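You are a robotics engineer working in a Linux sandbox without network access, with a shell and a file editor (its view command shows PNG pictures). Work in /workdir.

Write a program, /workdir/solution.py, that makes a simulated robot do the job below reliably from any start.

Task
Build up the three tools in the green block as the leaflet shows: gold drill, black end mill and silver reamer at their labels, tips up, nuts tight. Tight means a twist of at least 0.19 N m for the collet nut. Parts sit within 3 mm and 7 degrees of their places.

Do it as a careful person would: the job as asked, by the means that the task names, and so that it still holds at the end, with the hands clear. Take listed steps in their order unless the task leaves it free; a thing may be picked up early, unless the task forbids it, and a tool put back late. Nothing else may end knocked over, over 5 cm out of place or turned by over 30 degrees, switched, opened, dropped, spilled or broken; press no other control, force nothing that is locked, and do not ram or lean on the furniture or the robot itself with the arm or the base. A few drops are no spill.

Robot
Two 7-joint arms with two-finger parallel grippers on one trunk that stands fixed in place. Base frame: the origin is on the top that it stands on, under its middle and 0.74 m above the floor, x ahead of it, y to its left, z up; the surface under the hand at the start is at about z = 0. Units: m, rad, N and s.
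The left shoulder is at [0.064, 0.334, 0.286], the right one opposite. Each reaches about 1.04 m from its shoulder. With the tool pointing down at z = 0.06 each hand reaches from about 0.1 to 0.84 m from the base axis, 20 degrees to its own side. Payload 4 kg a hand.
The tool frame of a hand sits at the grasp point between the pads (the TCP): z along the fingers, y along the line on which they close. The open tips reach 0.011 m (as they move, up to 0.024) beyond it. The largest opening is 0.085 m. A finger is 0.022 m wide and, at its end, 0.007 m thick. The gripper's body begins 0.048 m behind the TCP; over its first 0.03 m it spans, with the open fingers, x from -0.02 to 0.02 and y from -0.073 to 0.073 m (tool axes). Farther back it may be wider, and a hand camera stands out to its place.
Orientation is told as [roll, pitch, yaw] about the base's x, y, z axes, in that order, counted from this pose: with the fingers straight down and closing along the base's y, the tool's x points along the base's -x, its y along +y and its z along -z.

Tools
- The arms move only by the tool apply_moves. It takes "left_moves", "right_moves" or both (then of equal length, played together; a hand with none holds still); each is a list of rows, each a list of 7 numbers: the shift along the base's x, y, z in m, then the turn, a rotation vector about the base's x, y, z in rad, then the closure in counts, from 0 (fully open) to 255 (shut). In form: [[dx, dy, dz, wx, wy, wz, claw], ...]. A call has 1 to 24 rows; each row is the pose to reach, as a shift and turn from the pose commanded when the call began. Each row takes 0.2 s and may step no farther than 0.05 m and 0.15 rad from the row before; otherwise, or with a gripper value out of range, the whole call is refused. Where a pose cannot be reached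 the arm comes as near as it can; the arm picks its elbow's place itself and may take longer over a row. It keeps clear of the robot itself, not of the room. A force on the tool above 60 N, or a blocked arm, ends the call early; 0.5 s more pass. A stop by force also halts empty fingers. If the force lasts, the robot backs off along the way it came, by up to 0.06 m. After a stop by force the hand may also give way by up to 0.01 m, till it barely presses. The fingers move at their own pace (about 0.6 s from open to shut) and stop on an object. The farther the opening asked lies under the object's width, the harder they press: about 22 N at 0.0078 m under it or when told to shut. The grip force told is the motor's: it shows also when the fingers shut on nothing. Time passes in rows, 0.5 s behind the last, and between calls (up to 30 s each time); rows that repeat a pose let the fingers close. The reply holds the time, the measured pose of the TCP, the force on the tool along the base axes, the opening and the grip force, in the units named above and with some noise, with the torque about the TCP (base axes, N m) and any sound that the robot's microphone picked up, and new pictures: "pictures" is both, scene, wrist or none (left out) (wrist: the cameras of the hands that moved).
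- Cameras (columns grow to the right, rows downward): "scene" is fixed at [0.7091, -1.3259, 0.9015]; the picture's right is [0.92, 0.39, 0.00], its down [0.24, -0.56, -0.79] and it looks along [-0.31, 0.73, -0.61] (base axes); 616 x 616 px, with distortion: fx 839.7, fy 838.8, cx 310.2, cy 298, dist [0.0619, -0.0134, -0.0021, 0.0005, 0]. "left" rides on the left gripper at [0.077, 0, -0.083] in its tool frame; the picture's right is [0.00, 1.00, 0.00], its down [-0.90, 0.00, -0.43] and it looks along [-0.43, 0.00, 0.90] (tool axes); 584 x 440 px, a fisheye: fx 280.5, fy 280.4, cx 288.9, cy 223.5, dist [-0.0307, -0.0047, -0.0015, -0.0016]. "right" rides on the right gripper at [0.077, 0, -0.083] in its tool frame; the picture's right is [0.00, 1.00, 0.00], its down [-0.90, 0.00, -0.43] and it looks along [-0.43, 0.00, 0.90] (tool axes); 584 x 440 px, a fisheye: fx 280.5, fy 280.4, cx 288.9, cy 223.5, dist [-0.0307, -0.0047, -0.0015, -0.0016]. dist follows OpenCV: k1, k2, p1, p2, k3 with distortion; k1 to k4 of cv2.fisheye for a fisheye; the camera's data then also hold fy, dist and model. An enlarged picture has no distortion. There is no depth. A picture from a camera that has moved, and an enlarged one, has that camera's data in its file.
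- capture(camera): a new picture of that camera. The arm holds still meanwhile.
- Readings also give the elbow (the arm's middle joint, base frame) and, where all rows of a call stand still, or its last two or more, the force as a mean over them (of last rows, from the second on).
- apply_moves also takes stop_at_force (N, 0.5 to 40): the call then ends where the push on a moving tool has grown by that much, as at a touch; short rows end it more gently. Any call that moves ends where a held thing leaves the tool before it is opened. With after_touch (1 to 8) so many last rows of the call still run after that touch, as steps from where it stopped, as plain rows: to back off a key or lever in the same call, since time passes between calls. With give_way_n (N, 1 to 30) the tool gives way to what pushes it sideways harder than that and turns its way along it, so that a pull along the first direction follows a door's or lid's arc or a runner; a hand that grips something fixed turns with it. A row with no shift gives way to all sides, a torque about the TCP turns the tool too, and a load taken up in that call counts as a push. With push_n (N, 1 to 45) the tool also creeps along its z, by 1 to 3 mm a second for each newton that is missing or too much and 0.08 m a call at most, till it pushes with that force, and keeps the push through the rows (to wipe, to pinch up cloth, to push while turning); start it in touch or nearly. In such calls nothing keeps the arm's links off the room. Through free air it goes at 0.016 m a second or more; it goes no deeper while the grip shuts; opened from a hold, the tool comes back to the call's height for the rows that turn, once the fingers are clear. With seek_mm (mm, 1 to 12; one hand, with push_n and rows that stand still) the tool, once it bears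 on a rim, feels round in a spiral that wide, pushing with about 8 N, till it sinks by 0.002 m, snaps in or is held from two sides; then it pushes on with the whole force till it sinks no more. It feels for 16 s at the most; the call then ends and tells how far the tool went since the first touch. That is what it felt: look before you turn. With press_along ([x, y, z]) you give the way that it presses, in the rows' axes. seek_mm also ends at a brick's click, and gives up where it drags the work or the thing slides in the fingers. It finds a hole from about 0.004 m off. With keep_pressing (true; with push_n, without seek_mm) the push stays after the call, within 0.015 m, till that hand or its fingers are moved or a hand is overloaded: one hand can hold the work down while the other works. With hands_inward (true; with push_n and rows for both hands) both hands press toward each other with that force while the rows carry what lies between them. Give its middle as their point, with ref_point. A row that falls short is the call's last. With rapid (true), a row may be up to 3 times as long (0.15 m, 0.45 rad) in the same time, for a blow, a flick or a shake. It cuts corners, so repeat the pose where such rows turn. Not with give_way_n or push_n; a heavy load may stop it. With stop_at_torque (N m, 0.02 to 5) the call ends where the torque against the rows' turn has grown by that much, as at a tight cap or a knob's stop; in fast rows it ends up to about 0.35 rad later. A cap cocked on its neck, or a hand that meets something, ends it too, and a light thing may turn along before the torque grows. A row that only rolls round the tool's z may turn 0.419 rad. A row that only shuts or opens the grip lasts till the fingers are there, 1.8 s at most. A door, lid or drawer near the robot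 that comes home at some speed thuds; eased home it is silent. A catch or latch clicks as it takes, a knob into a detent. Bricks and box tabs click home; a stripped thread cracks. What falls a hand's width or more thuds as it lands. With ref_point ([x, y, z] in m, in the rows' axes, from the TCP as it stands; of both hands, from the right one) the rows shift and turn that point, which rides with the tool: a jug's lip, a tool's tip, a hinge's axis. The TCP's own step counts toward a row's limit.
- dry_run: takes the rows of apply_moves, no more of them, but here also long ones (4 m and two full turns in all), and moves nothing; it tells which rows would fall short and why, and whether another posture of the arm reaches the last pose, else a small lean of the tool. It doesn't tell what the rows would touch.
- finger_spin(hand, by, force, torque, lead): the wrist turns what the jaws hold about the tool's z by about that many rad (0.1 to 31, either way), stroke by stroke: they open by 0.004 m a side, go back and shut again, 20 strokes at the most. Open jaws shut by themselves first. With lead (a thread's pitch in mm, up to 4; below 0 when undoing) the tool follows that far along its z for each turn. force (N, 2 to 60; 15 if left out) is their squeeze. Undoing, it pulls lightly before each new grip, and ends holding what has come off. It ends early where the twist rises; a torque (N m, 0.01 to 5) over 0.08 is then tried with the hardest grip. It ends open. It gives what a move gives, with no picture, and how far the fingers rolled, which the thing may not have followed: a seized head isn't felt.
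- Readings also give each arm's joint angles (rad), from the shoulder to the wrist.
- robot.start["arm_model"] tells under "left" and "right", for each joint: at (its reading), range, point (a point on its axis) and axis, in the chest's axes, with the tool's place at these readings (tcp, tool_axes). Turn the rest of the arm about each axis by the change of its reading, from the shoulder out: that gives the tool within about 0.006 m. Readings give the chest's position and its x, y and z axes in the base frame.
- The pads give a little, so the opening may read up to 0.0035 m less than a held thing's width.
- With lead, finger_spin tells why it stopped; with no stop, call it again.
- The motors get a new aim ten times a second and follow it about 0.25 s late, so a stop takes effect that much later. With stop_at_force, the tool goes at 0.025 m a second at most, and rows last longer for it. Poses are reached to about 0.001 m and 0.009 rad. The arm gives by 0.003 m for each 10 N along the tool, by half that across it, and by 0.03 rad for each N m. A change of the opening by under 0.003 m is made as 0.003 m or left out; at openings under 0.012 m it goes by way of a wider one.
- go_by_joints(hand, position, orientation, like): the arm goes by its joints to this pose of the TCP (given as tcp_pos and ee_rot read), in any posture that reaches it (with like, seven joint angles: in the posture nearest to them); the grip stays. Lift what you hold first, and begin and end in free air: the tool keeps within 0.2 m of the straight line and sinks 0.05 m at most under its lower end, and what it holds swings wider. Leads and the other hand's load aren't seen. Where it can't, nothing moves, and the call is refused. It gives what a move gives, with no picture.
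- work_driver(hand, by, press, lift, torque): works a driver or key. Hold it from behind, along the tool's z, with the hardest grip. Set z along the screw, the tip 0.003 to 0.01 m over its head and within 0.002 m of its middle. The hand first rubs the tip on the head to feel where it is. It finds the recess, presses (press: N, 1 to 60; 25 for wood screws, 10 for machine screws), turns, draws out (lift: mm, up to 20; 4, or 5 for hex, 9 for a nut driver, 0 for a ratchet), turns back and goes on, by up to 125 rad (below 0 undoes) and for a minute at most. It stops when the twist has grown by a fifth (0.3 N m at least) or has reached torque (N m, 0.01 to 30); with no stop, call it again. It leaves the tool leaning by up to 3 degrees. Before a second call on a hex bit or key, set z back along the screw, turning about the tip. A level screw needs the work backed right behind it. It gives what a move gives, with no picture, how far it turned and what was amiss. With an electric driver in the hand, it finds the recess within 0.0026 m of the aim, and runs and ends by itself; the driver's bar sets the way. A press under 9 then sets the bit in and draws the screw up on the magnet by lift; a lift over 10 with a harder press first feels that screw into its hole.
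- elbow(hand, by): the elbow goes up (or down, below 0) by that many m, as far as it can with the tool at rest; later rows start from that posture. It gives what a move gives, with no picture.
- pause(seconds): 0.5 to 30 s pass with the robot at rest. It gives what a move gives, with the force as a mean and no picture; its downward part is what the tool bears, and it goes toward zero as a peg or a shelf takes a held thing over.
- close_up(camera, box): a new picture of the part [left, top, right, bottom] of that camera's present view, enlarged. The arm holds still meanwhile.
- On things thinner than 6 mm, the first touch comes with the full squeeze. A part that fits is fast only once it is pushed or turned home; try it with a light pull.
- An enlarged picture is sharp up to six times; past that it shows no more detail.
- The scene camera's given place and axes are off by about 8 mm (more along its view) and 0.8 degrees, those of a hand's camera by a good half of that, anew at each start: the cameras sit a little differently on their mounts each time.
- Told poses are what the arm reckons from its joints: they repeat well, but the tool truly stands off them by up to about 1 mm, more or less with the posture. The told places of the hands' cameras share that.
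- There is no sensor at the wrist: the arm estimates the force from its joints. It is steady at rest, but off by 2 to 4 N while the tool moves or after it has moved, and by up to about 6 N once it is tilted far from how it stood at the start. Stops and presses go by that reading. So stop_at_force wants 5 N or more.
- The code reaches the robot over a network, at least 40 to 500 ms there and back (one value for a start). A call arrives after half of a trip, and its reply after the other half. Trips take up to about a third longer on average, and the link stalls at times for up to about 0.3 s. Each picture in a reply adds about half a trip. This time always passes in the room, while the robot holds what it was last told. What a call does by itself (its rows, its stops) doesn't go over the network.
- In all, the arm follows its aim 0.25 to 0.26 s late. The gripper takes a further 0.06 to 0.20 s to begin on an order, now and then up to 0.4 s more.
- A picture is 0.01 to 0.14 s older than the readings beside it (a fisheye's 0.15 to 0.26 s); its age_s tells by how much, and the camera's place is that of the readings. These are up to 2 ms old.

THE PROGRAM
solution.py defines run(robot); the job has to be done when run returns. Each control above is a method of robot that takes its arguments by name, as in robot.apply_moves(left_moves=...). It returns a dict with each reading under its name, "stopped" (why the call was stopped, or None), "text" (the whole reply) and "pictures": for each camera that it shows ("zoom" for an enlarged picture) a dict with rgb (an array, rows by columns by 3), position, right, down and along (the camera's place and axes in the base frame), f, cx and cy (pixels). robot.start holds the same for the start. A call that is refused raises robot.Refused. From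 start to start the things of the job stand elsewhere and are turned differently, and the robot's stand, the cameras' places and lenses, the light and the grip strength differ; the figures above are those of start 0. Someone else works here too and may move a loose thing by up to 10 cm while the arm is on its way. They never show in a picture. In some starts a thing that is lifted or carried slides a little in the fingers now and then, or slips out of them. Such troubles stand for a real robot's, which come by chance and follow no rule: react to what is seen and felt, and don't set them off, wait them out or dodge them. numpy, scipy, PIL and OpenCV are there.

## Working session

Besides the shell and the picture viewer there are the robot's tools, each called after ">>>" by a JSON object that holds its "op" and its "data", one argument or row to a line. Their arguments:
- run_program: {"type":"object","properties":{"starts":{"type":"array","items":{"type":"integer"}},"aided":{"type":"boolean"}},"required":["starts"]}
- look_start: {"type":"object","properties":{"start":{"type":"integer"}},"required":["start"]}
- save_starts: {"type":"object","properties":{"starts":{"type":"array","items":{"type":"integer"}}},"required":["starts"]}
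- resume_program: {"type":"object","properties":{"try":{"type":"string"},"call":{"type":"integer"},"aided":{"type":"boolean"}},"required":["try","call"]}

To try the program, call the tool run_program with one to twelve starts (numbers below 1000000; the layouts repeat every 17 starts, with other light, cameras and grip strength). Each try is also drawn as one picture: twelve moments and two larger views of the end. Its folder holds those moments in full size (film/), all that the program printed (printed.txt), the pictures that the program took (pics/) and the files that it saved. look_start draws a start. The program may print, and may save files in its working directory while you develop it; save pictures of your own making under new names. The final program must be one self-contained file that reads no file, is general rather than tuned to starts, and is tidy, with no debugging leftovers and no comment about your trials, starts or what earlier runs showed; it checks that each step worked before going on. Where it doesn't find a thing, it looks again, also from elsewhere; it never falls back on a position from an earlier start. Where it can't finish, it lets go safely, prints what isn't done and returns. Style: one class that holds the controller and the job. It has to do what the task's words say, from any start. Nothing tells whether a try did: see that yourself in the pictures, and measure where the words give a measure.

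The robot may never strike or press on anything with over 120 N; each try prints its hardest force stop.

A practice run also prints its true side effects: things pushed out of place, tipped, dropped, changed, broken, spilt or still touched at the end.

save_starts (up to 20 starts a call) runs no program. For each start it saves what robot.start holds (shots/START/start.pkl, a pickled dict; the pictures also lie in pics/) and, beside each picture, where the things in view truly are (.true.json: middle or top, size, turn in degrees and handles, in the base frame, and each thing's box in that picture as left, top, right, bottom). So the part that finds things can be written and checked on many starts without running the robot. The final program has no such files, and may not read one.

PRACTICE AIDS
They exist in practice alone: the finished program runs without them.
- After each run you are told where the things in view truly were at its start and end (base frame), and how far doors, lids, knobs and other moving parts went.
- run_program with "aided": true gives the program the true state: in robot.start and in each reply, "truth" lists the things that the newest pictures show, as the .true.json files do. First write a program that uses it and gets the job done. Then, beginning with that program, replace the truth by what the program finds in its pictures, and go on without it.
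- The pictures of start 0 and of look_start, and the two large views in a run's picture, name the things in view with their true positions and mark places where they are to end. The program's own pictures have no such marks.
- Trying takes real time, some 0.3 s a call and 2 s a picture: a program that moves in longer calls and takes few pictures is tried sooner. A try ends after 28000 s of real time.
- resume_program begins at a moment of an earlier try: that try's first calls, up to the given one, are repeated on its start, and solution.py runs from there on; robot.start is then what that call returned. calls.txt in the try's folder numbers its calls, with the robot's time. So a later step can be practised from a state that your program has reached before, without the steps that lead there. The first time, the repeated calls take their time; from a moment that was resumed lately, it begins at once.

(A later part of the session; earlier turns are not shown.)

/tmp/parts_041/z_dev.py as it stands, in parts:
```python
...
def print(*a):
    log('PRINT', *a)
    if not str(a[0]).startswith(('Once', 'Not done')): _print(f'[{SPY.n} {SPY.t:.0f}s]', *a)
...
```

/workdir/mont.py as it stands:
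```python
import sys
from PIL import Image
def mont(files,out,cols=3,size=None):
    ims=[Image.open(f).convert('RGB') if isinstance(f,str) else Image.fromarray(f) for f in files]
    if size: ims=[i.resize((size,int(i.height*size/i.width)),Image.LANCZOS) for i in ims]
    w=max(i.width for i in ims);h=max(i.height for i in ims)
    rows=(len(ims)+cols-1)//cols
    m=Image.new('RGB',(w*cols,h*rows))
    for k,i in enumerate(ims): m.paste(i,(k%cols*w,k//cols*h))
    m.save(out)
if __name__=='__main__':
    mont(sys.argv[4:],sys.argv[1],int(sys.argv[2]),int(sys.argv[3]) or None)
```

View /tmp/end.png

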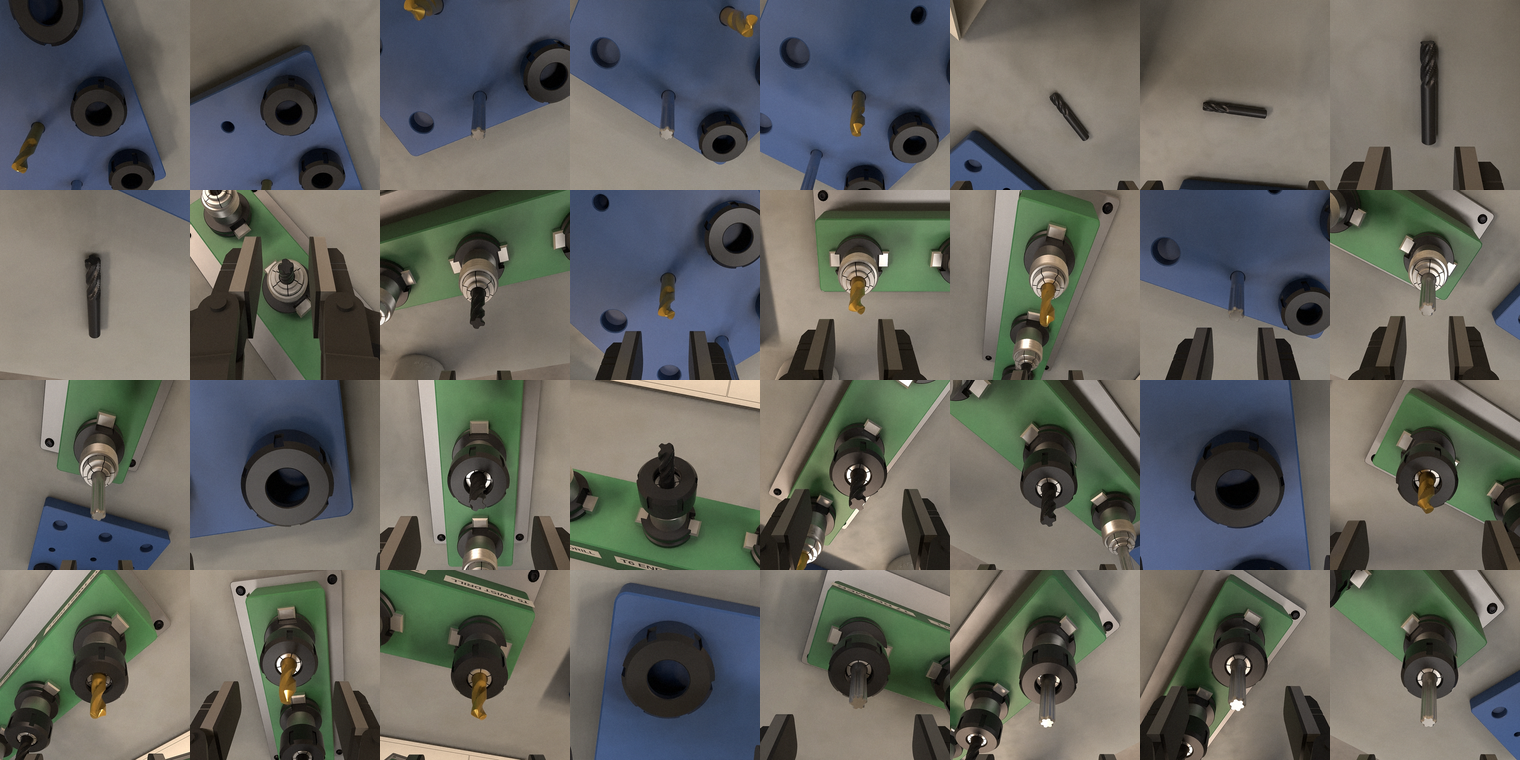

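View /tmp/end2.png

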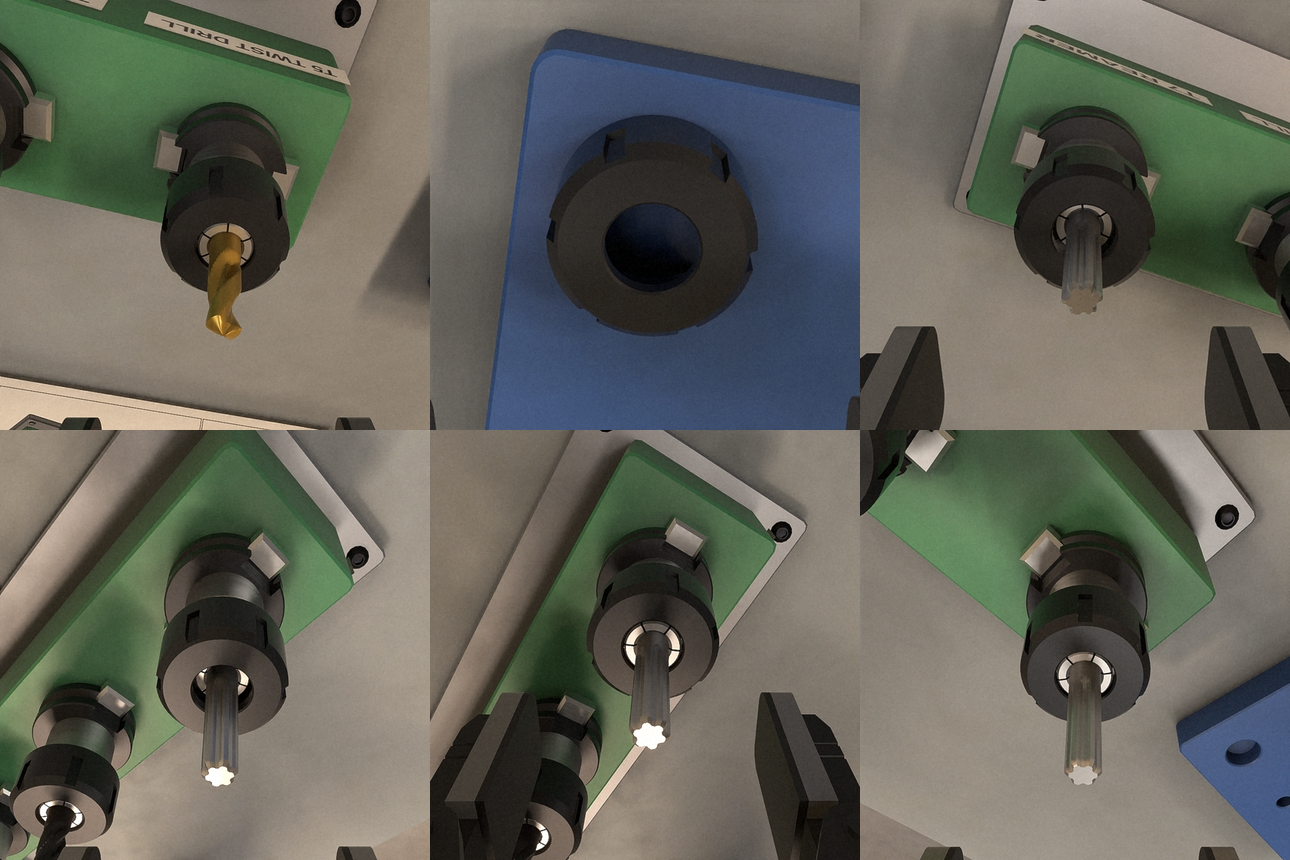

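>>> {"op": "run_program", "data": {
  "starts": [165,166,167,168,169,170,171,172,173,174,175,176]
}}

```text
start 165: the program ran to its end; ended at 1120 s after 558 calls; force stops 0; side effects: none; picture: runs/042_start165/film.png
truly, at the start (base frame, m): collet chuck middle [0.165, -0.366, 0.049], turned 63.0 degrees; collet middle [0.419, -0.216, 0.018], turned -133.0 degrees; twist drill middle [0.491, -0.502, 0.044], turned -12.0 degrees; collet chuck middle [0.145, -0.275, 0.049], turned 44.0 degrees; collet middle [0.21, -0.434, 0.018], turned -91.0 degrees; end mill middle [0.506, -0.432, 0.041], turned -12.0 degrees; collet chuck middle [0.319, -0.189, 0.049], turned -165.0 degrees; collet middle [0.283, -0.535, 0.018], turned 150.0 degrees; reamer middle [0.476, -0.573, 0.046], turned -12.0 degrees; collet nut middle [0.533, -0.585, 0.035], turned -12.0 degrees; collet nut middle [0.548, -0.515, 0.035], turned -12.0 degrees; collet nut middle [0.563, -0.444, 0.035], turned -12.0 degrees; leaflet middle [0.441, -0.025, 0.133], turned -47.0 degrees; collet stand middle [0.491, -0.502, 0.012], turned -12.0 degrees
truly, at the end (base frame, m): collet chuck middle [0.23, -0.202, 0.063], turned -46.0 degrees; collet middle [0.23, -0.202, 0.106], turned -147.0 degrees; twist drill middle [0.23, -0.202, 0.126], turned 47.0 degrees; collet chuck middle [0.364, -0.336, 0.063], turned -46.0 degrees; collet middle [0.364, -0.336, 0.105], turned -53.0 degrees; end mill middle [0.297, -0.269, 0.123], turned 18.0 degrees; collet chuck middle [0.297, -0.269, 0.063], turned 134.0 degrees; collet middle [0.297, -0.269, 0.106], turned -152.0 degrees; reamer middle [0.364, -0.336, 0.128], turned 27.0 degrees; collet nut middle [0.23, -0.202,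 0.113], turned 24.0 degrees; collet nut middle [0.364, -0.336, 0.113], turned -49.0 degrees; collet nut middle [0.297, -0.269, 0.113], turned 11.0 degrees; leaflet middle [0.441, -0.025, 0.133], turned -47.0 degrees; collet stand middle [0.491, -0.502, 0.012], turned -12.0 degrees; blue holder stand middle [0.071, -0.099, 0.028], turned -45.0 degrees
Once more: the reamer has slipped out of the fingers.
The three tools are built and their nuts are tight.

start 166: the program ran to its end; ended at 1202 s after 578 calls; force stops 0; side effects: none; picture: runs/042_start166/film.png
truly, at the start (base frame, m): collet chuck middle [0.282, -0.467, 0.049], turned -10.0 degrees; collet middle [0.504, -0.357, 0.018], turned -108.0 degrees; twist drill middle [0.471, -0.515, 0.044], turned -41.0 degrees; collet chuck middle [0.367, -0.216, 0.049], turned -106.0 degrees; collet middle [0.619, -0.553, 0.018], turned -34.0 degrees; end mill middle [0.518, -0.461, 0.041], turned -41.0 degrees; collet chuck middle [0.095, -0.24, 0.049], turned 164.0 degrees; collet middle [0.526, -0.313, 0.018], turned -141.0 degrees; reamer middle [0.424, -0.57, 0.046], turned -41.0 degrees; collet nut middle [0.468, -0.608, 0.035], turned -41.0 degrees; collet nut middle [0.515, -0.553, 0.035], turned -41.0 degrees; collet nut middle [0.562, -0.499, 0.035], turned -41.0 degrees; collet stand middle [0.471, -0.515, 0.012], turned -41.0 degrees; leaflet middle [0.577, -0.112, 0.133], turned -54.0 degrees
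truly, at the end (base frame, m): collet chuck middle [0.23, -0.202, 0.063], turned -46.0 degrees; collet middle [0.23, -0.202, 0.106], turned -55.0 degrees; twist drill middle [0.23, -0.202, 0.126], turned 26.0 degrees; collet chuck middle [0.297, -0.269, 0.063], turned 134.0 degrees; collet middle [0.297, -0.269, 0.106], turned 10.0 degrees; end mill middle [0.297, -0.269, 0.123], turned -12.0 degrees; collet chuck middle [0.364, -0.336, 0.063], turned -46.0 degrees; collet middle [0.364, -0.336, 0.106], turned -72.0 degrees; reamer middle [0.364, -0.336, 0.128], turned 36.0 degrees; collet nut middle [0.23, -0.202, 0.113], turned 33.0 degrees; collet nut middle [0.364, -0.336, 0.113], turned -20.0 degrees; collet nut middle [0.297, -0.269, 0.113], turned -8.0 degrees; leaflet middle [0.577, -0.112, 0.133], turned -54.0 degrees; collet stand middle [0.471, -0.515, 0.012], turned -41.0 degrees; blue holder stand middle [0.071, -0.099, 0.028], turned -45.0 degrees
Once more: the collet has slipped out of the fingers.
The three tools are built and their nuts are tight.

start 167: the program ran to its end; ended at 1100 s after 543 calls; force stops 0; side effects: none; picture: runs/042_start167/film.png
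truly, at the start (base frame, m): collet chuck middle [0.178, -0.153, 0.049], turned -79.0 degrees; collet middle [0.423, -0.256, 0.018], turned 111.0 degrees; twist drill middle [0.429, -0.469, 0.044], turned -44.0 degrees; collet chuck middle [0.246, -0.06, 0.049], turned -137.0 degrees; collet middle [0.239, -0.479, 0.018], turned -128.0 degrees; end mill middle [0.479, -0.418, 0.041], turned -44.0 degrees; collet chuck middle [0.386, -0.183, 0.049], turned 71.0 degrees; collet middle [0.287, -0.424, 0.018], turned -88.0 degrees; reamer middle [0.379, -0.521, 0.046], turned -44.0 degrees; collet nut middle [0.42, -0.561, 0.035], turned -44.0 degrees; collet nut middle [0.47, -0.509, 0.035], turned -44.0 degrees; collet nut middle [0.52, -0.458, 0.035], turned -44.0 degrees; leaflet middle [0.468, -0.029, 0.133], turned -44.0 degrees; collet stand middle [0.429, -0.469, 0.012], turned -44.0 degrees
truly, at the end (base frame, m): collet chuck middle [0.364, -0.336, 0.063], turned 134.0 degrees; collet middle [0.297, -0.269, 0.105], turned 115.0 degrees; twist drill middle [0.23, -0.202, 0.126], turned 14.0 degrees; collet chuck middle [0.23, -0.202, 0.063], turned 134.0 degrees; collet middle [0.365, -0.336, 0.106], turned -91.0 degrees; end mill middle [0.297, -0.269, 0.123], turned -19.0 degrees; collet chuck middle [0.297, -0.269, 0.063], turned -46.0 degrees; collet middle [0.23, -0.202, 0.106], turned -30.0 degrees; reamer middle [0.364, -0.336, 0.128], turned 86.0 degrees; collet nut middle [0.297, -0.269, 0.113], turned -50.0 degrees; collet nut middle [0.364, -0.336, 0.113], turned -56.0 degrees; collet nut middle [0.23, -0.202, 0.113], turned -5.0 degrees; leaflet middle [0.468, -0.029, 0.133], turned -44.0 degrees; collet stand middle [0.429, -0.469, 0.012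], turned -44.0 degrees; blue holder stand middle [0.071, -0.099, 0.028], turned -45.0 degrees
Once more: the fingers did not get hold of the nut.
The three tools are built and their nuts are tight.

start 168: the program ran to its end; ended at 987 s after 524 calls; force stops 0; side effects: none; picture: runs/042_start168/film.png
truly, at the start (base frame, m): collet chuck middle [0.292, -0.4, 0.049], turned -12.0 degrees; collet middle [0.488, -0.475, 0.018], turned 37.0 degrees; twist drill middle [0.532, -0.574, 0.044], turned -46.0 degrees; collet chuck middle [0.315, -0.11, 0.049], turned 168.0 degrees; collet middle [0.491, -0.4, 0.018], turned 28.0 degrees; end mill middle [0.584, -0.524, 0.041], turned -46.0 degrees; collet chuck middle [0.206, -0.351, 0.049], turned 43.0 degrees; collet middle [0.245, -0.499, 0.018], turned 90.0 degrees; reamer middle [0.48, -0.624, 0.046], turned -46.0 degrees; collet nut middle [0.521, -0.666, 0.035], turned -46.0 degrees; collet nut middle [0.573, -0.616, 0.035], turned -46.0 degrees; collet nut middle [0.624, -0.566, 0.035], turned -46.0 degrees; leaflet middle [0.578, -0.123, 0.133], turned -40.0 degrees; collet stand middle [0.532, -0.574, 0.012], turned -46.0 degrees
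truly, at the end (base frame, m): collet chuck middle [0.265, -0.237, 0.063], turned -45.0 degrees; collet middle [0.399, -0.371, 0.106], turned 60.0 degrees; twist drill middle [0.265, -0.237, 0.126], turned 15.0 degrees; collet chuck middle [0.332, -0.304, 0.063], turned -46.0 degrees; collet middle [0.332, -0.304, 0.106], turned 55.0 degrees; end mill middle [0.332, -0.304, 0.123], turned -20.0 degrees; collet chuck middle [0.399, -0.371, 0.063], turned -46.0 degrees; collet middle [0.265, -0.237, 0.106], turned 163.0 degrees; reamer middle [0.399, -0.371, 0.128], turned 23.0 degrees; collet nut middle [0.399, -0.371, 0.113], turned -22.0 degrees; collet nut middle [0.332, -0.304, 0.113], turned -11.0 degrees; collet nut middle [0.265, -0.237, 0.113], turned -5.0 degrees; leaflet middle [0.578, -0.123, 0.133], turned -40.0 degrees; collet stand middle [0.532, -0.574, 0.012], turned -46.0 degrees; blue holder stand middle [0.106, -0.134, 0.028], turned -45.0 degrees
The three tools are built and their nuts are tight.

start 169: the program ran to its end; ended at 1178 s after 573 calls; force stops 0; side effects: none; picture: runs/042_start169/film.png
truly, at the start (base frame, m): collet chuck middle [0.192, 0.436, 0.049], turned -140.0 degrees; collet middle [0.207, 0.528, 0.018], turned 164.0 degrees; twist drill middle [0.137, 0.133, 0.044], turned -141.0 degrees; collet chuck middle [0.271, 0.573, 0.049], turned -11.0 degrees; collet middle [0.342, 0.283, 0.018], turned 113.0 degrees; end mill middle [0.182, 0.077, 0.041], turned -141.0 degrees; collet chuck middle [0.411, 0.5, 0.049], turned 76.0 degrees; collet middle [0.316, 0.232, 0.011], turned 91.0 degrees; reamer middle [0.092, 0.189, 0.046], turned -141.0 degrees; collet nut middle [0.046, 0.153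, 0.035], turned -141.0 degrees; collet nut middle [0.091, 0.097, 0.035], turned -141.0 degrees; collet nut middle [0.136, 0.04, 0.035], turned -141.0 degrees; leaflet middle [0.483, 0.088, 0.133], turned -140.0 degrees; collet stand middle [0.137, 0.133, 0.012], turned -141.0 degrees; blue holder stand middle [0.466, 0.566, 0.028], turned -135.0 degrees
truly, at the end (base frame, m): collet chuck middle [0.23, 0.272, 0.063], turned 44.0 degrees; collet middle [0.364, 0.407, 0.106], turned 140.0 degrees; twist drill middle [0.364, 0.407, 0.126], turned -174.0 degrees; collet chuck middle [0.364, 0.407, 0.063], turned -136.0 degrees; collet middle [0.297, 0.34, 0.106], turned 128.0 degrees; end mill middle [0.297, 0.34, 0.123], turned -75.0 degrees; collet chuck middle [0.297, 0.34, 0.063], turned 44.0 degrees; collet middle [0.229, 0.272, 0.106], turned 63.0 degrees; reamer middle [0.23, 0.272, 0.128], turned -82.0 degrees; collet nut middle [0.23, 0.272, 0.113], turned -74.0 degrees; collet nut middle [0.364, 0.407, 0.113], turned -47.0 degrees; collet nut middle [0.297, 0.34, 0.113], turned -93.0 degrees; leaflet middle [0.483, 0.088, 0.133], turned -140.0 degrees; collet stand middle [0.137, 0.133, 0.012], turned -141.0 degrees; blue holder stand middle [0.466, 0.566, 0.028], turned -135.0 degrees
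The three tools are built and their nuts are tight.

start 170: the program ran to its end; ended at 981 s after 518 calls; force stops 0; side effects: none; picture: runs/042_start170/film.png
truly, at the start (base frame, m): collet chuck middle [0.187, 0.009, 0.049], turned -23.0 degrees; collet middle [0.22, -0.332, 0.018], turned 100.0 degrees; twist drill middle [0.469, -0.522, 0.044], turned -34.0 degrees; collet chuck middle [0.318, -0.168, 0.049], turned -52.0 degrees; collet middle [0.626, -0.586, 0.018], turned 29.0 degrees; end mill middle [0.508, -0.462, 0.041], turned -34.0 degrees; collet chuck middle [0.108, -0.218, 0.049], turned -8.0 degrees; collet middle [0.337, -0.529, 0.018], turned -154.0 degrees; reamer middle [0.429, -0.582, 0.046], turned -34.0 degrees; collet nut middle [0.477, -0.614, 0.035], turned -34.0 degrees; collet nut middle [0.517, -0.554, 0.035], turned -34.0 degrees; collet nut middle [0.557, -0.494, 0.035], turned -34.0 degrees; leaflet middle [0.547, -0.086, 0.133], turned -35.0 degrees; collet stand middle [0.469, -0.522, 0.012], turned -34.0 degrees
truly, at the end (base frame, m): collet chuck middle [0.297, -0.269, 0.063], turned 134.0 degrees; collet middle [0.364, -0.336, 0.106], turned 112.0 degrees; twist drill middle [0.23, -0.201, 0.126], turned 31.0 degrees; collet chuck middle [0.23, -0.201, 0.063], turned -46.0 degrees; collet middle [0.297, -0.269, 0.106], turned 67.0 degrees; end mill middle [0.297, -0.269, 0.123], turned 3.0 degrees; collet chuck middle [0.364, -0.336, 0.063], turned 134.0 degrees; collet middle [0.23, -0.201, 0.106], turned -81.0 degrees; reamer middle [0.364, -0.336, 0.128], turned 25.0 degrees; collet nut middle [0.23, -0.201, 0.113], turned 41.0 degrees; collet nut middle [0.364, -0.336, 0.113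], turned -9.0 degrees; collet nut middle [0.297, -0.269, 0.113], turned -2.0 degrees; leaflet middle [0.547, -0.086, 0.133], turned -35.0 degrees; collet stand middle [0.468, -0.522, 0.012], turned -34.0 degrees; blue holder stand middle [0.071, -0.099, 0.028], turned -45.0 degrees
The three tools are built and their nuts are tight.

start 171: the program ran to its end; ended at 1294 s after 629 calls; force stops 0; side effects: none; picture: runs/042_start171/film.png
truly, at the start (base frame, m): collet chuck middle [0.379, -0.169, 0.049], turned -19.0 degrees; collet middle [0.25, -0.426, 0.018], turned 170.0 degrees; twist drill middle [0.434, -0.547, 0.044], turned -74.0 degrees; collet chuck middle [0.238, -0.038, 0.049], turned -105.0 degrees; collet middle [0.221, -0.342, 0.018], turned 58.0 degrees; end mill middle [0.503, -0.527, 0.041], turned -74.0 degrees; collet chuck middle [0.15, -0.195, 0.049], turned 25.0 degrees; collet middle [0.293, -0.154, 0.018], turned 32.0 degrees; reamer middle [0.365, -0.567, 0.046], turned -74.0 degrees; collet nut middle [0.381, -0.622, 0.035], turned -74.0 degrees; collet nut middle [0.45, -0.602, 0.035], turned -74.0 degrees; collet nut middle [0.519, -0.582, 0.035], turned -74.0 degrees; collet stand middle [0.434, -0.547, 0.012], turned -74.0 degrees; leaflet middle [0.531, -0.078, 0.133], turned -48.0 degrees
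truly, at the end (base frame, m): collet chuck middle [0.364, -0.336, 0.063], turned -45.0 degrees; collet middle [0.229, -0.202, 0.106], turned -124.0 degrees; twist drill middle [0.23, -0.202, 0.126], turned -17.0 degrees; collet chuck middle [0.297, -0.269, 0.063], turned 134.0 degrees; collet middle [0.364, -0.336, 0.106], turned 75.0 degrees; end mill middle [0.297, -0.269, 0.123], turned -35.0 degrees; collet chuck middle [0.229, -0.201, 0.063], turned -45.0 degrees; collet middle [0.297, -0.268, 0.106], turned 3.0 degrees; reamer middle [0.364, -0.336, 0.128], turned 68.0 degrees; collet nut middle [0.364, -0.336, 0.113], turned -28.0 degrees; collet nut middle [0.229, -0.201, 0.113], turned -2.0 degrees; collet nut middle [0.297, -0.269, 0.113], turned -30.0 degrees; leaflet middle [0.531, -0.078, 0.133], turned -48.0 degrees; collet stand middle [0.434, -0.547, 0.012], turned -74.0 degrees; blue holder stand middle [0.071, -0.099, 0.028], turned -45.0 degrees
Once more: the chuck has slipped out of the fingers.
Once more: the chuck has slipped out of the fingers.
The three tools are built and their nuts are tight.

start 172: the program ran to its end; ended at 990 s after 530 calls; force stops 0; side effects: none; picture: runs/042_start172/film.png
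truly, at the start (base frame, m): collet chuck middle [0.125, -0.266, 0.049], turned 144.0 degrees; collet middle [0.378, -0.224, 0.018], turned -83.0 degrees; twist drill middle [0.588, -0.529, 0.044], turned -25.0 degrees; collet chuck middle [0.236, -0.396, 0.049], turned -126.0 degrees; collet middle [0.498, -0.707, 0.018], turned -64.0 degrees; end mill middle [0.618, -0.464, 0.041], turned -25.0 degrees; collet chuck middle [0.251, -0.12, 0.049], turned -44.0 degrees; collet middle [0.367, -0.579, 0.018], turned 126.0 degrees; reamer middle [0.557, -0.594, 0.046], turned -25.0 degrees; collet nut middle [0.61, -0.619, 0.035], turned -25.0 degrees; collet nut middle [0.64, -0.553, 0.035], turned -25.0 degrees; collet nut middle [0.67, -0.488, 0.035], turned -25.0 degrees; leaflet middle [0.569, -0.112, 0.133], turned -38.0 degrees; collet stand middle [0.588, -0.529, 0.012], turned -25.0 degrees
truly, at the end (base frame, m): collet chuck middle [0.399, -0.371, 0.063], turned -46.0 degrees; collet middle [0.399, -0.371, 0.106], turned -97.0 degrees; twist drill middle [0.265, -0.237, 0.126], turned 21.0 degrees; collet chuck middle [0.265, -0.237, 0.063], turned 134.0 degrees; collet middle [0.333, -0.304, 0.105], turned -23.0 degrees; end mill middle [0.333, -0.304, 0.123], turned -6.0 degrees; collet chuck middle [0.332, -0.304, 0.063], turned 134.0 degrees; collet middle [0.265, -0.237, 0.106], turned -166.0 degrees; reamer middle [0.399, -0.371, 0.128], turned 120.0 degrees; collet nut middle [0.332, -0.304, 0.113], turned -38.0 degrees; collet nut middle [0.399, -0.371, 0.113], turned -10.0 degrees; collet nut middle [0.265, -0.237, 0.113], turned 11.0 degrees; leaflet middle [0.569, -0.112, 0.133], turned -38.0 degrees; collet stand middle [0.588, -0.529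, 0.012], turned -25.0 degrees; blue holder stand middle [0.106, -0.134, 0.028], turned -45.0 degrees
The three tools are built and their nuts are tight.

start 173: the program ran to its end; ended at 1117 s after 540 calls; force stops 0; side effects: none; picture: runs/042_start173/film.png
truly, at the start (base frame, m): collet chuck middle [0.235, 0.366, 0.049], turned -27.0 degrees; collet middle [0.196, 0.427, 0.018], turned 80.0 degrees; twist drill middle [0.094, 0.12, 0.044], turned -133.0 degrees; collet chuck middle [0.449, 0.241, 0.049], turned -77.0 degrees; collet middle [0.406, 0.184, 0.018], turned 175.0 degrees; end mill middle [0.147, 0.071, 0.041], turned -133.0 degrees; collet chuck middle [0.247, 0.516, 0.049], turned -34.0 degrees; collet middle [0.181, 0.33, 0.018], turned -148.0 degrees; reamer middle [0.041, 0.168, 0.046], turned -133.0 degrees; collet nut middle [0.002, 0.126, 0.035], turned -133.0 degrees; collet nut middle [0.055, 0.077, 0.035], turned -133.0 degrees; collet nut middle [0.108, 0.028, 0.035], turned -133.0 degrees; leaflet middle [0.494, 0.007, 0.133], turned -140.0 degrees; blue holder stand middle [0.466, 0.495, 0.028], turned -135.0 degrees; collet stand middle [0.094, 0.12, 0.012], turned -133.0 degrees
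truly, at the end (base frame, m): collet chuck middle [0.23, 0.201, 0.063], turned -136.0 degrees; collet middle [0.364, 0.336, 0.106], turned 48.0 degrees; twist drill middle [0.364, 0.336, 0.126], turned 107.0 degrees; collet chuck middle [0.297, 0.269, 0.063], turned -136.0 degrees; collet middle [0.297, 0.269, 0.106], turned -180.0 degrees; end mill middle [0.297, 0.269, 0.123], turned -74.0 degrees; collet chuck middle [0.364, 0.336, 0.063], turned -136.0 degrees; collet middle [0.229, 0.201, 0.106], turned -155.0 degrees; reamer middle [0.229, 0.201, 0.128], turned -20.0 degrees; collet nut middle [0.23, 0.201, 0.113], turned -68.0 degrees; collet nut middle [0.364, 0.336, 0.113], turned -57.0 degrees; collet nut middle [0.297, 0.269, 0.113], turned -71.0 degrees; leaflet middle [0.494, 0.007, 0.133], turned -140.0 degrees; collet stand middle [0.094, 0.12, 0.012], turned -133.0 degrees; blue holder stand middle [0.466, 0.495, 0.028], turned -135.0 degrees
The three tools are built and their nuts are tight.

start 174: the program ran to its end; ended at 1377 s after 627 calls; force stops 0; side effects: none; picture: runs/042_start174/film.png
truly, at the start (base frame, m): collet chuck middle [0.146, -0.354, 0.023], turned -45.0 degrees; collet middle [0.545, -0.407, 0.018], turned -83.0 degrees; twist drill middle [0.414, -0.587, 0.044], turned -49.0 degrees; collet chuck middle [0.187, -0.111, 0.049], turned -152.0 degrees; collet middle [0.174, -0.376, 0.018], turned 162.0 degrees; end mill middle [0.468, -0.539, 0.041], turned -49.0 degrees; collet chuck middle [0.366, -0.252, 0.049], turned 147.0 degrees; collet middle [0.223, -0.446, 0.018], turned -11.0 degrees; reamer middle [0.36, -0.635, 0.046], turned -49.0 degrees; collet nut middle [0.398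, -0.678, 0.035], turned -49.0 degrees; collet nut middle [0.452, -0.63, 0.035], turned -49.0 degrees; collet nut middle [0.506, -0.583, 0.035], turned -49.0 degrees; leaflet middle [0.399, -0.008, 0.133], turned -37.0 degrees; collet stand middle [0.414, -0.587, 0.012], turned -49.0 degrees
truly, at the end (base frame, m): collet chuck middle [0.329, -0.371, 0.063], turned -46.0 degrees; collet middle [0.261, -0.304, 0.106], turned -62.0 degrees; twist drill middle [0.194, -0.237, 0.126], turned 85.0 degrees; collet chuck middle [0.261, -0.304, 0.063], turned 134.0 degrees; collet middle [0.194, -0.237, 0.106], turned -137.0 degrees; end mill middle [0.261, -0.304, 0.123], turned -8.0 degrees; collet chuck middle [0.194, -0.237, 0.063], turned -46.0 degrees; collet middle [0.328, -0.371, 0.106], turned 118.0 degrees; reamer middle [0.329, -0.371, 0.128], turned 7.0 degrees; collet nut middle [0.329, -0.371, 0.113], turned -14.0 degrees; collet nut middle [0.194, -0.237, 0.113], turned -85.0 degrees; collet nut middle [0.261, -0.304, 0.113], turned -14.0 degrees; leaflet middle [0.399, -0.008, 0.133], turned -37.0 degrees; collet stand middle [0.414, -0.587, 0.012], turned -49.0 degrees; blue holder stand middle [0.035, -0.134, 0.028], turned -45.0 degrees
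Once more: the collet has slipped out of the fingers.
The three tools are built and their nuts are tight.

start 175: the program ran to its end; ended at 1401 s after 722 calls; force stops 0; side effects: none; picture: runs/042_start175/film.png
truly, at the start (base frame, m): collet chuck middle [0.195, -0.097, 0.049], turned 126.0 degrees; collet middle [0.41, -0.232, 0.018], turned 123.0 degrees; twist drill middle [0.534, -0.463, 0.044], turned -62.0 degrees; collet chuck middle [0.252, -0.426, 0.049], turned -8.0 degrees; collet middle [0.32, -0.157, 0.011], turned 175.0 degrees; end mill middle [0.598, -0.429, 0.041], turned -62.0 degrees; collet chuck middle [0.374, -0.178, 0.049], turned -47.0 degrees; collet middle [0.335, -0.384, 0.026], turned -20.0 degrees; reamer middle [0.47, -0.497, 0.046], turned -62.0 degrees; collet nut middle [0.497, -0.548, 0.035], turned -62.0 degrees; collet nut middle [0.561, -0.514, 0.035], turned -62.0 degrees; collet nut middle [0.625, -0.481, 0.035], turned -62.0 degrees; leaflet middle [0.439, 0.003, 0.133], turned -47.0 degrees; collet stand middle [0.534, -0.463, 0.012], turned -62.0 degrees
truly, at the end (base frame, m): collet chuck middle [0.23, -0.201, 0.063], turned -46.0 degrees; collet middle [0.297, -0.268, 0.106], turned 117.0 degrees; twist drill middle [0.23, -0.201, 0.126], turned 10.0 degrees; collet chuck middle [0.364, -0.336, 0.063], turned -46.0 degrees; collet middle [0.364, -0.336, 0.106], turned 118.0 degrees; end mill middle [0.297, -0.268, 0.123], turned -33.0 degrees; collet chuck middle [0.297, -0.268, 0.063], turned 134.0 degrees; collet middle [0.23, -0.201, 0.106], turned 31.0 degrees; reamer middle [0.364, -0.336, 0.128], turned 9.0 degrees; collet nut middle [0.364, -0.336, 0.113], turned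 -48.0 degrees; collet nut middle [0.297, -0.268, 0.113], turned -30.0 degrees; collet nut middle [0.23, -0.201, 0.113], turned -11.0 degrees; leaflet middle [0.439, 0.003, 0.133], turned -47.0 degrees; collet stand middle [0.534, -0.463, 0.012], turned -62.0 degrees; blue holder stand middle [0.071, -0.099, 0.028], turned -45.0 degrees
Once more: the chuck has slipped out of the fingers.
Once more: the collet has slipped out of the fingers.
Once more: the collet has slipped out of the fingers.
The three tools are built and their nuts are tight.

start 176: the program ran to its end; ended at 1111 s after 533 calls; force stops 0; side effects: none; picture: runs/042_start176/film.png
truly, at the start (base frame, m): collet chuck middle [0.156, -0.362, 0.049], turned 4.0 degrees; collet middle [0.233, -0.346, 0.018], turned 28.0 degrees; twist drill middle [0.566, -0.472, 0.044], turned -32.0 degrees; collet chuck middle [0.236, -0.067, 0.049], turned 59.0 degrees; collet middle [0.429, -0.359, 0.018], turned 69.0 degrees; end mill middle [0.605, -0.411, 0.041], turned -32.0 degrees; collet chuck middle [0.112, 0.04, 0.049], turned 134.0 degrees; collet middle [0.418, -0.657, 0.018], turned 155.0 degrees; reamer middle [0.528, -0.532, 0.046], turned -32.0 degrees; collet nut middle [0.577, -0.563, 0.035], turned -32.0 degrees; collet nut middle [0.615, -0.503, 0.035], turned -32.0 degrees; collet nut middle [0.654, -0.442, 0.035], turned -32.0 degrees; leaflet middle [0.451, -0.065, 0.133], turned -49.0 degrees
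truly, at the end (base frame, m): collet chuck middle [0.364, -0.336, 0.063], turned -46.0 degrees; collet middle [0.364, -0.336, 0.105], turned 33.0 degrees; twist drill middle [0.229, -0.201, 0.126], turned 24.0 degrees; collet chuck middle [0.229, -0.202, 0.063], turned -45.0 degrees; collet middle [0.229, -0.201, 0.105], turned 112.0 degrees; end mill middle [0.297, -0.269, 0.123], turned -5.0 degrees; collet chuck middle [0.297, -0.269, 0.063], turned -46.0 degrees; collet middle [0.297, -0.269, 0.106], turned -143.0 degrees; reamer middle [0.364, -0.336, 0.128], turned 29.0 degrees; collet nut middle [0.229, -0.202, 0.113], turned -20.0 degrees; collet nut middle [0.297, -0.269, 0.113], turned 2.0 degrees; collet nut middle [0.364, -0.336, 0.113], turned -83.0 degrees; leaflet middle [0.451, -0.065, 0.133], turned -49.0 degrees; collet stand middle [0.566, -0.472, 0.012], turned -32.0 degrees; blue holder stand middle [0.071, -0.099, 0.028], turned -45.0 degrees
The three tools are built and their nuts are tight.
```

```bash
cd /workdir; python3 - <<'E'
import glob,os
from mont import mont
F=[]
for s in range(165,177):
    calls=[l.split() for l in open(f'runs/042_start{s}/calls.txt') if l.split() and l.split()[0].isdigit()]
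    z=sorted(glob.glob(f'runs/042_start{s}/pics/*_zoom.png'),key=lambda f:int(os.path.basename(f).split('_')[0]))
    n=[int(os.path.basename(f).split('_')[0]) for f in z]
    # the second close-up after each long run of strokes is the check of a tightened nut
    idx=[i for i in range(1,len(n)) if n[i]-n[i-1]>55][-3:]
    F+=[z[min(i+1,len(z)-1)] for i in idx]; print(s,len(idx))
mont(F,'/tmp/end.png',9,190)
E
cmp solution.py runs/042_start176/solution.py && cmp solution.py runs/041_start153/solution.py && echo same; grep -c "slipped" runs/04[12]_start*/printed.txt | grep -v ":0"; echo; grep -c "not get hold" runs/04[12]_start*/printed.txt | grep -v ":0"; echo; grep -c "sit right" runs/04[12]_start*/printed.txt | grep -v ":0"; echo; grep -c "no longer" runs/04[12]_start*/printed.txt | grep -v ":0"
```

```text
165 3
166 3
167 3
168 3
169 3
170 3
171 3
172 3
173 3
174 3
175 3
176 3
same
runs/041_start158/printed.txt:1
runs/041_start162/printed.txt:1
runs/041_start163/printed.txt:1
runs/041_start164/printed.txt:1
runs/042_start165/printed.txt:1
runs/042_start166/printed.txt:1
runs/042_start171/printed.txt:2
runs/042_start174/printed.txt:1
runs/042_start175/printed.txt:3

runs/041_start154/printed.txt:1
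runs/041_start155/printed.txt:1
runs/041_start156/printed.txt:1
runs/041_start158/printed.txt:1
runs/041_start161/printed.txt:1
runs/041_start163/printed.txt:1
runs/042_start167/printed.txt:1

runs/041_start155/printed.txt:2
runs/041_start161/printed.txt:2

runs/041_start157/printed.txt:1
```

View /tmp/end.png

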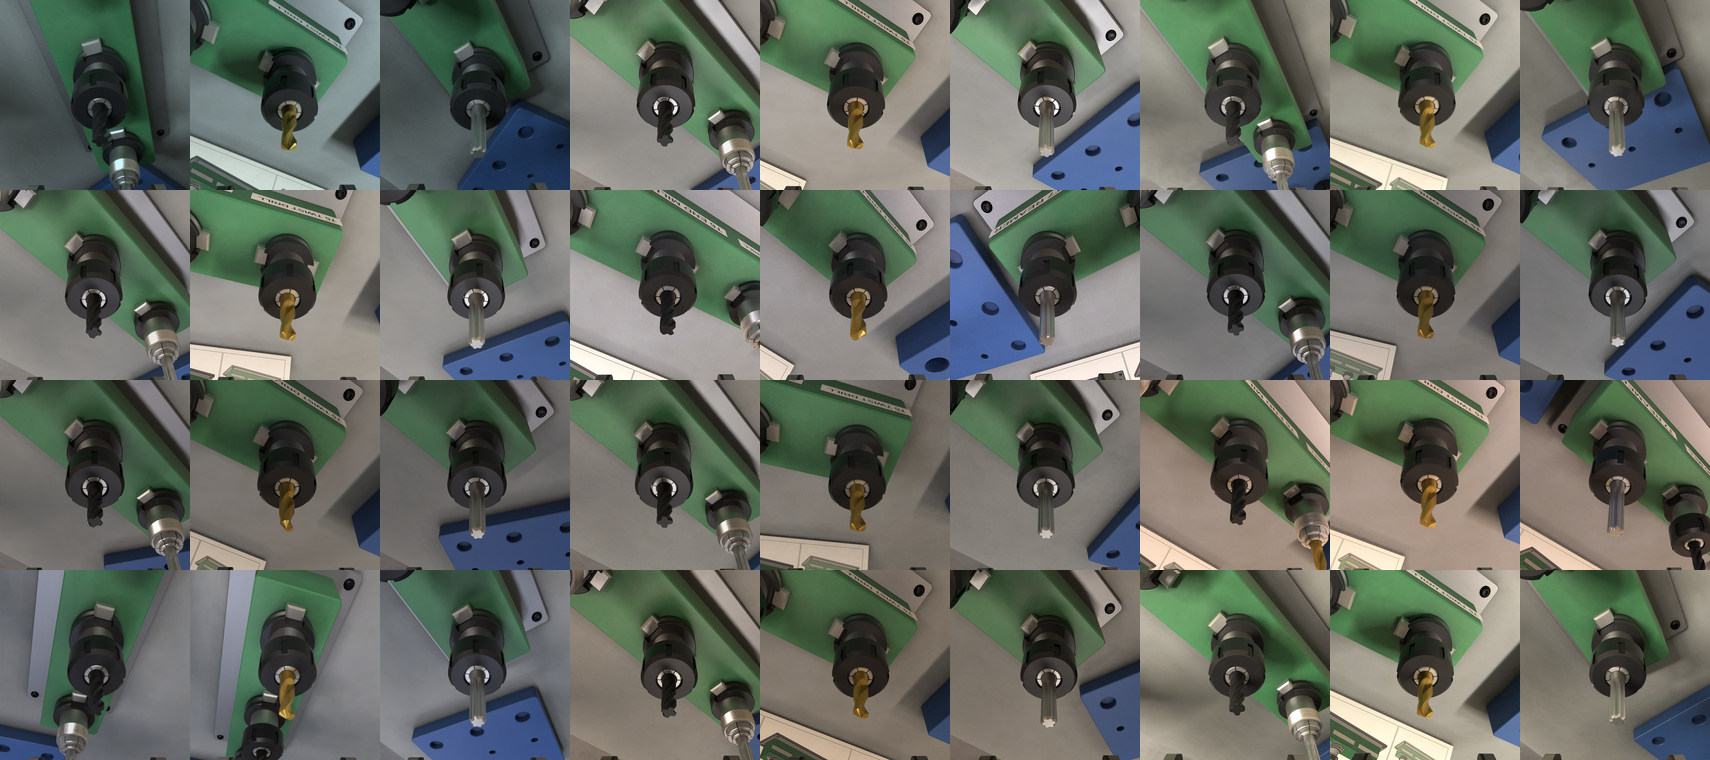

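```bash
cd /workdir; python3 - <<'E'
import glob,os
from mont import mont
z=sorted(glob.glob(f'runs/042_start165/pics/*_zoom.png'),key=lambda f:int(os.path.basename(f).split('_')[0]))
mont(z[-2:],'/tmp/end2.png',2,600)
E
python3 -m pyflakes solution.py 2>&1 | head; grep -n -i "start [0-9]\|trial\|debug\|todo" solution.py; tail -4 solution.py
```

```text
python3.13: No module named pyflakes
def run(robot):
    ToolBuilder(robot).run()
```

View /tmp/end2.png

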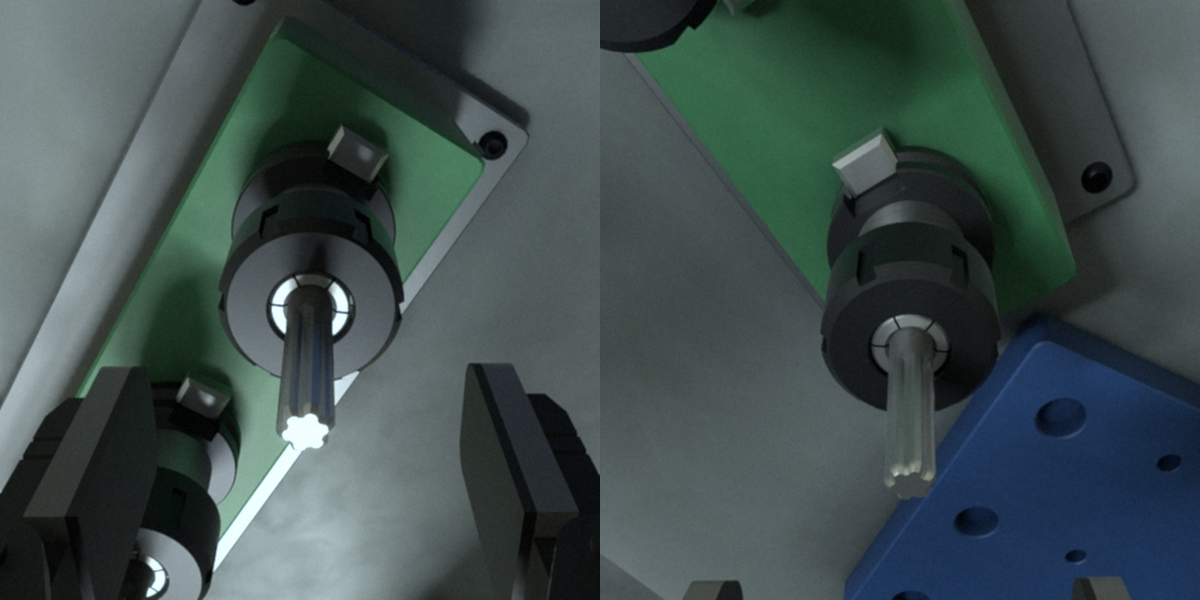

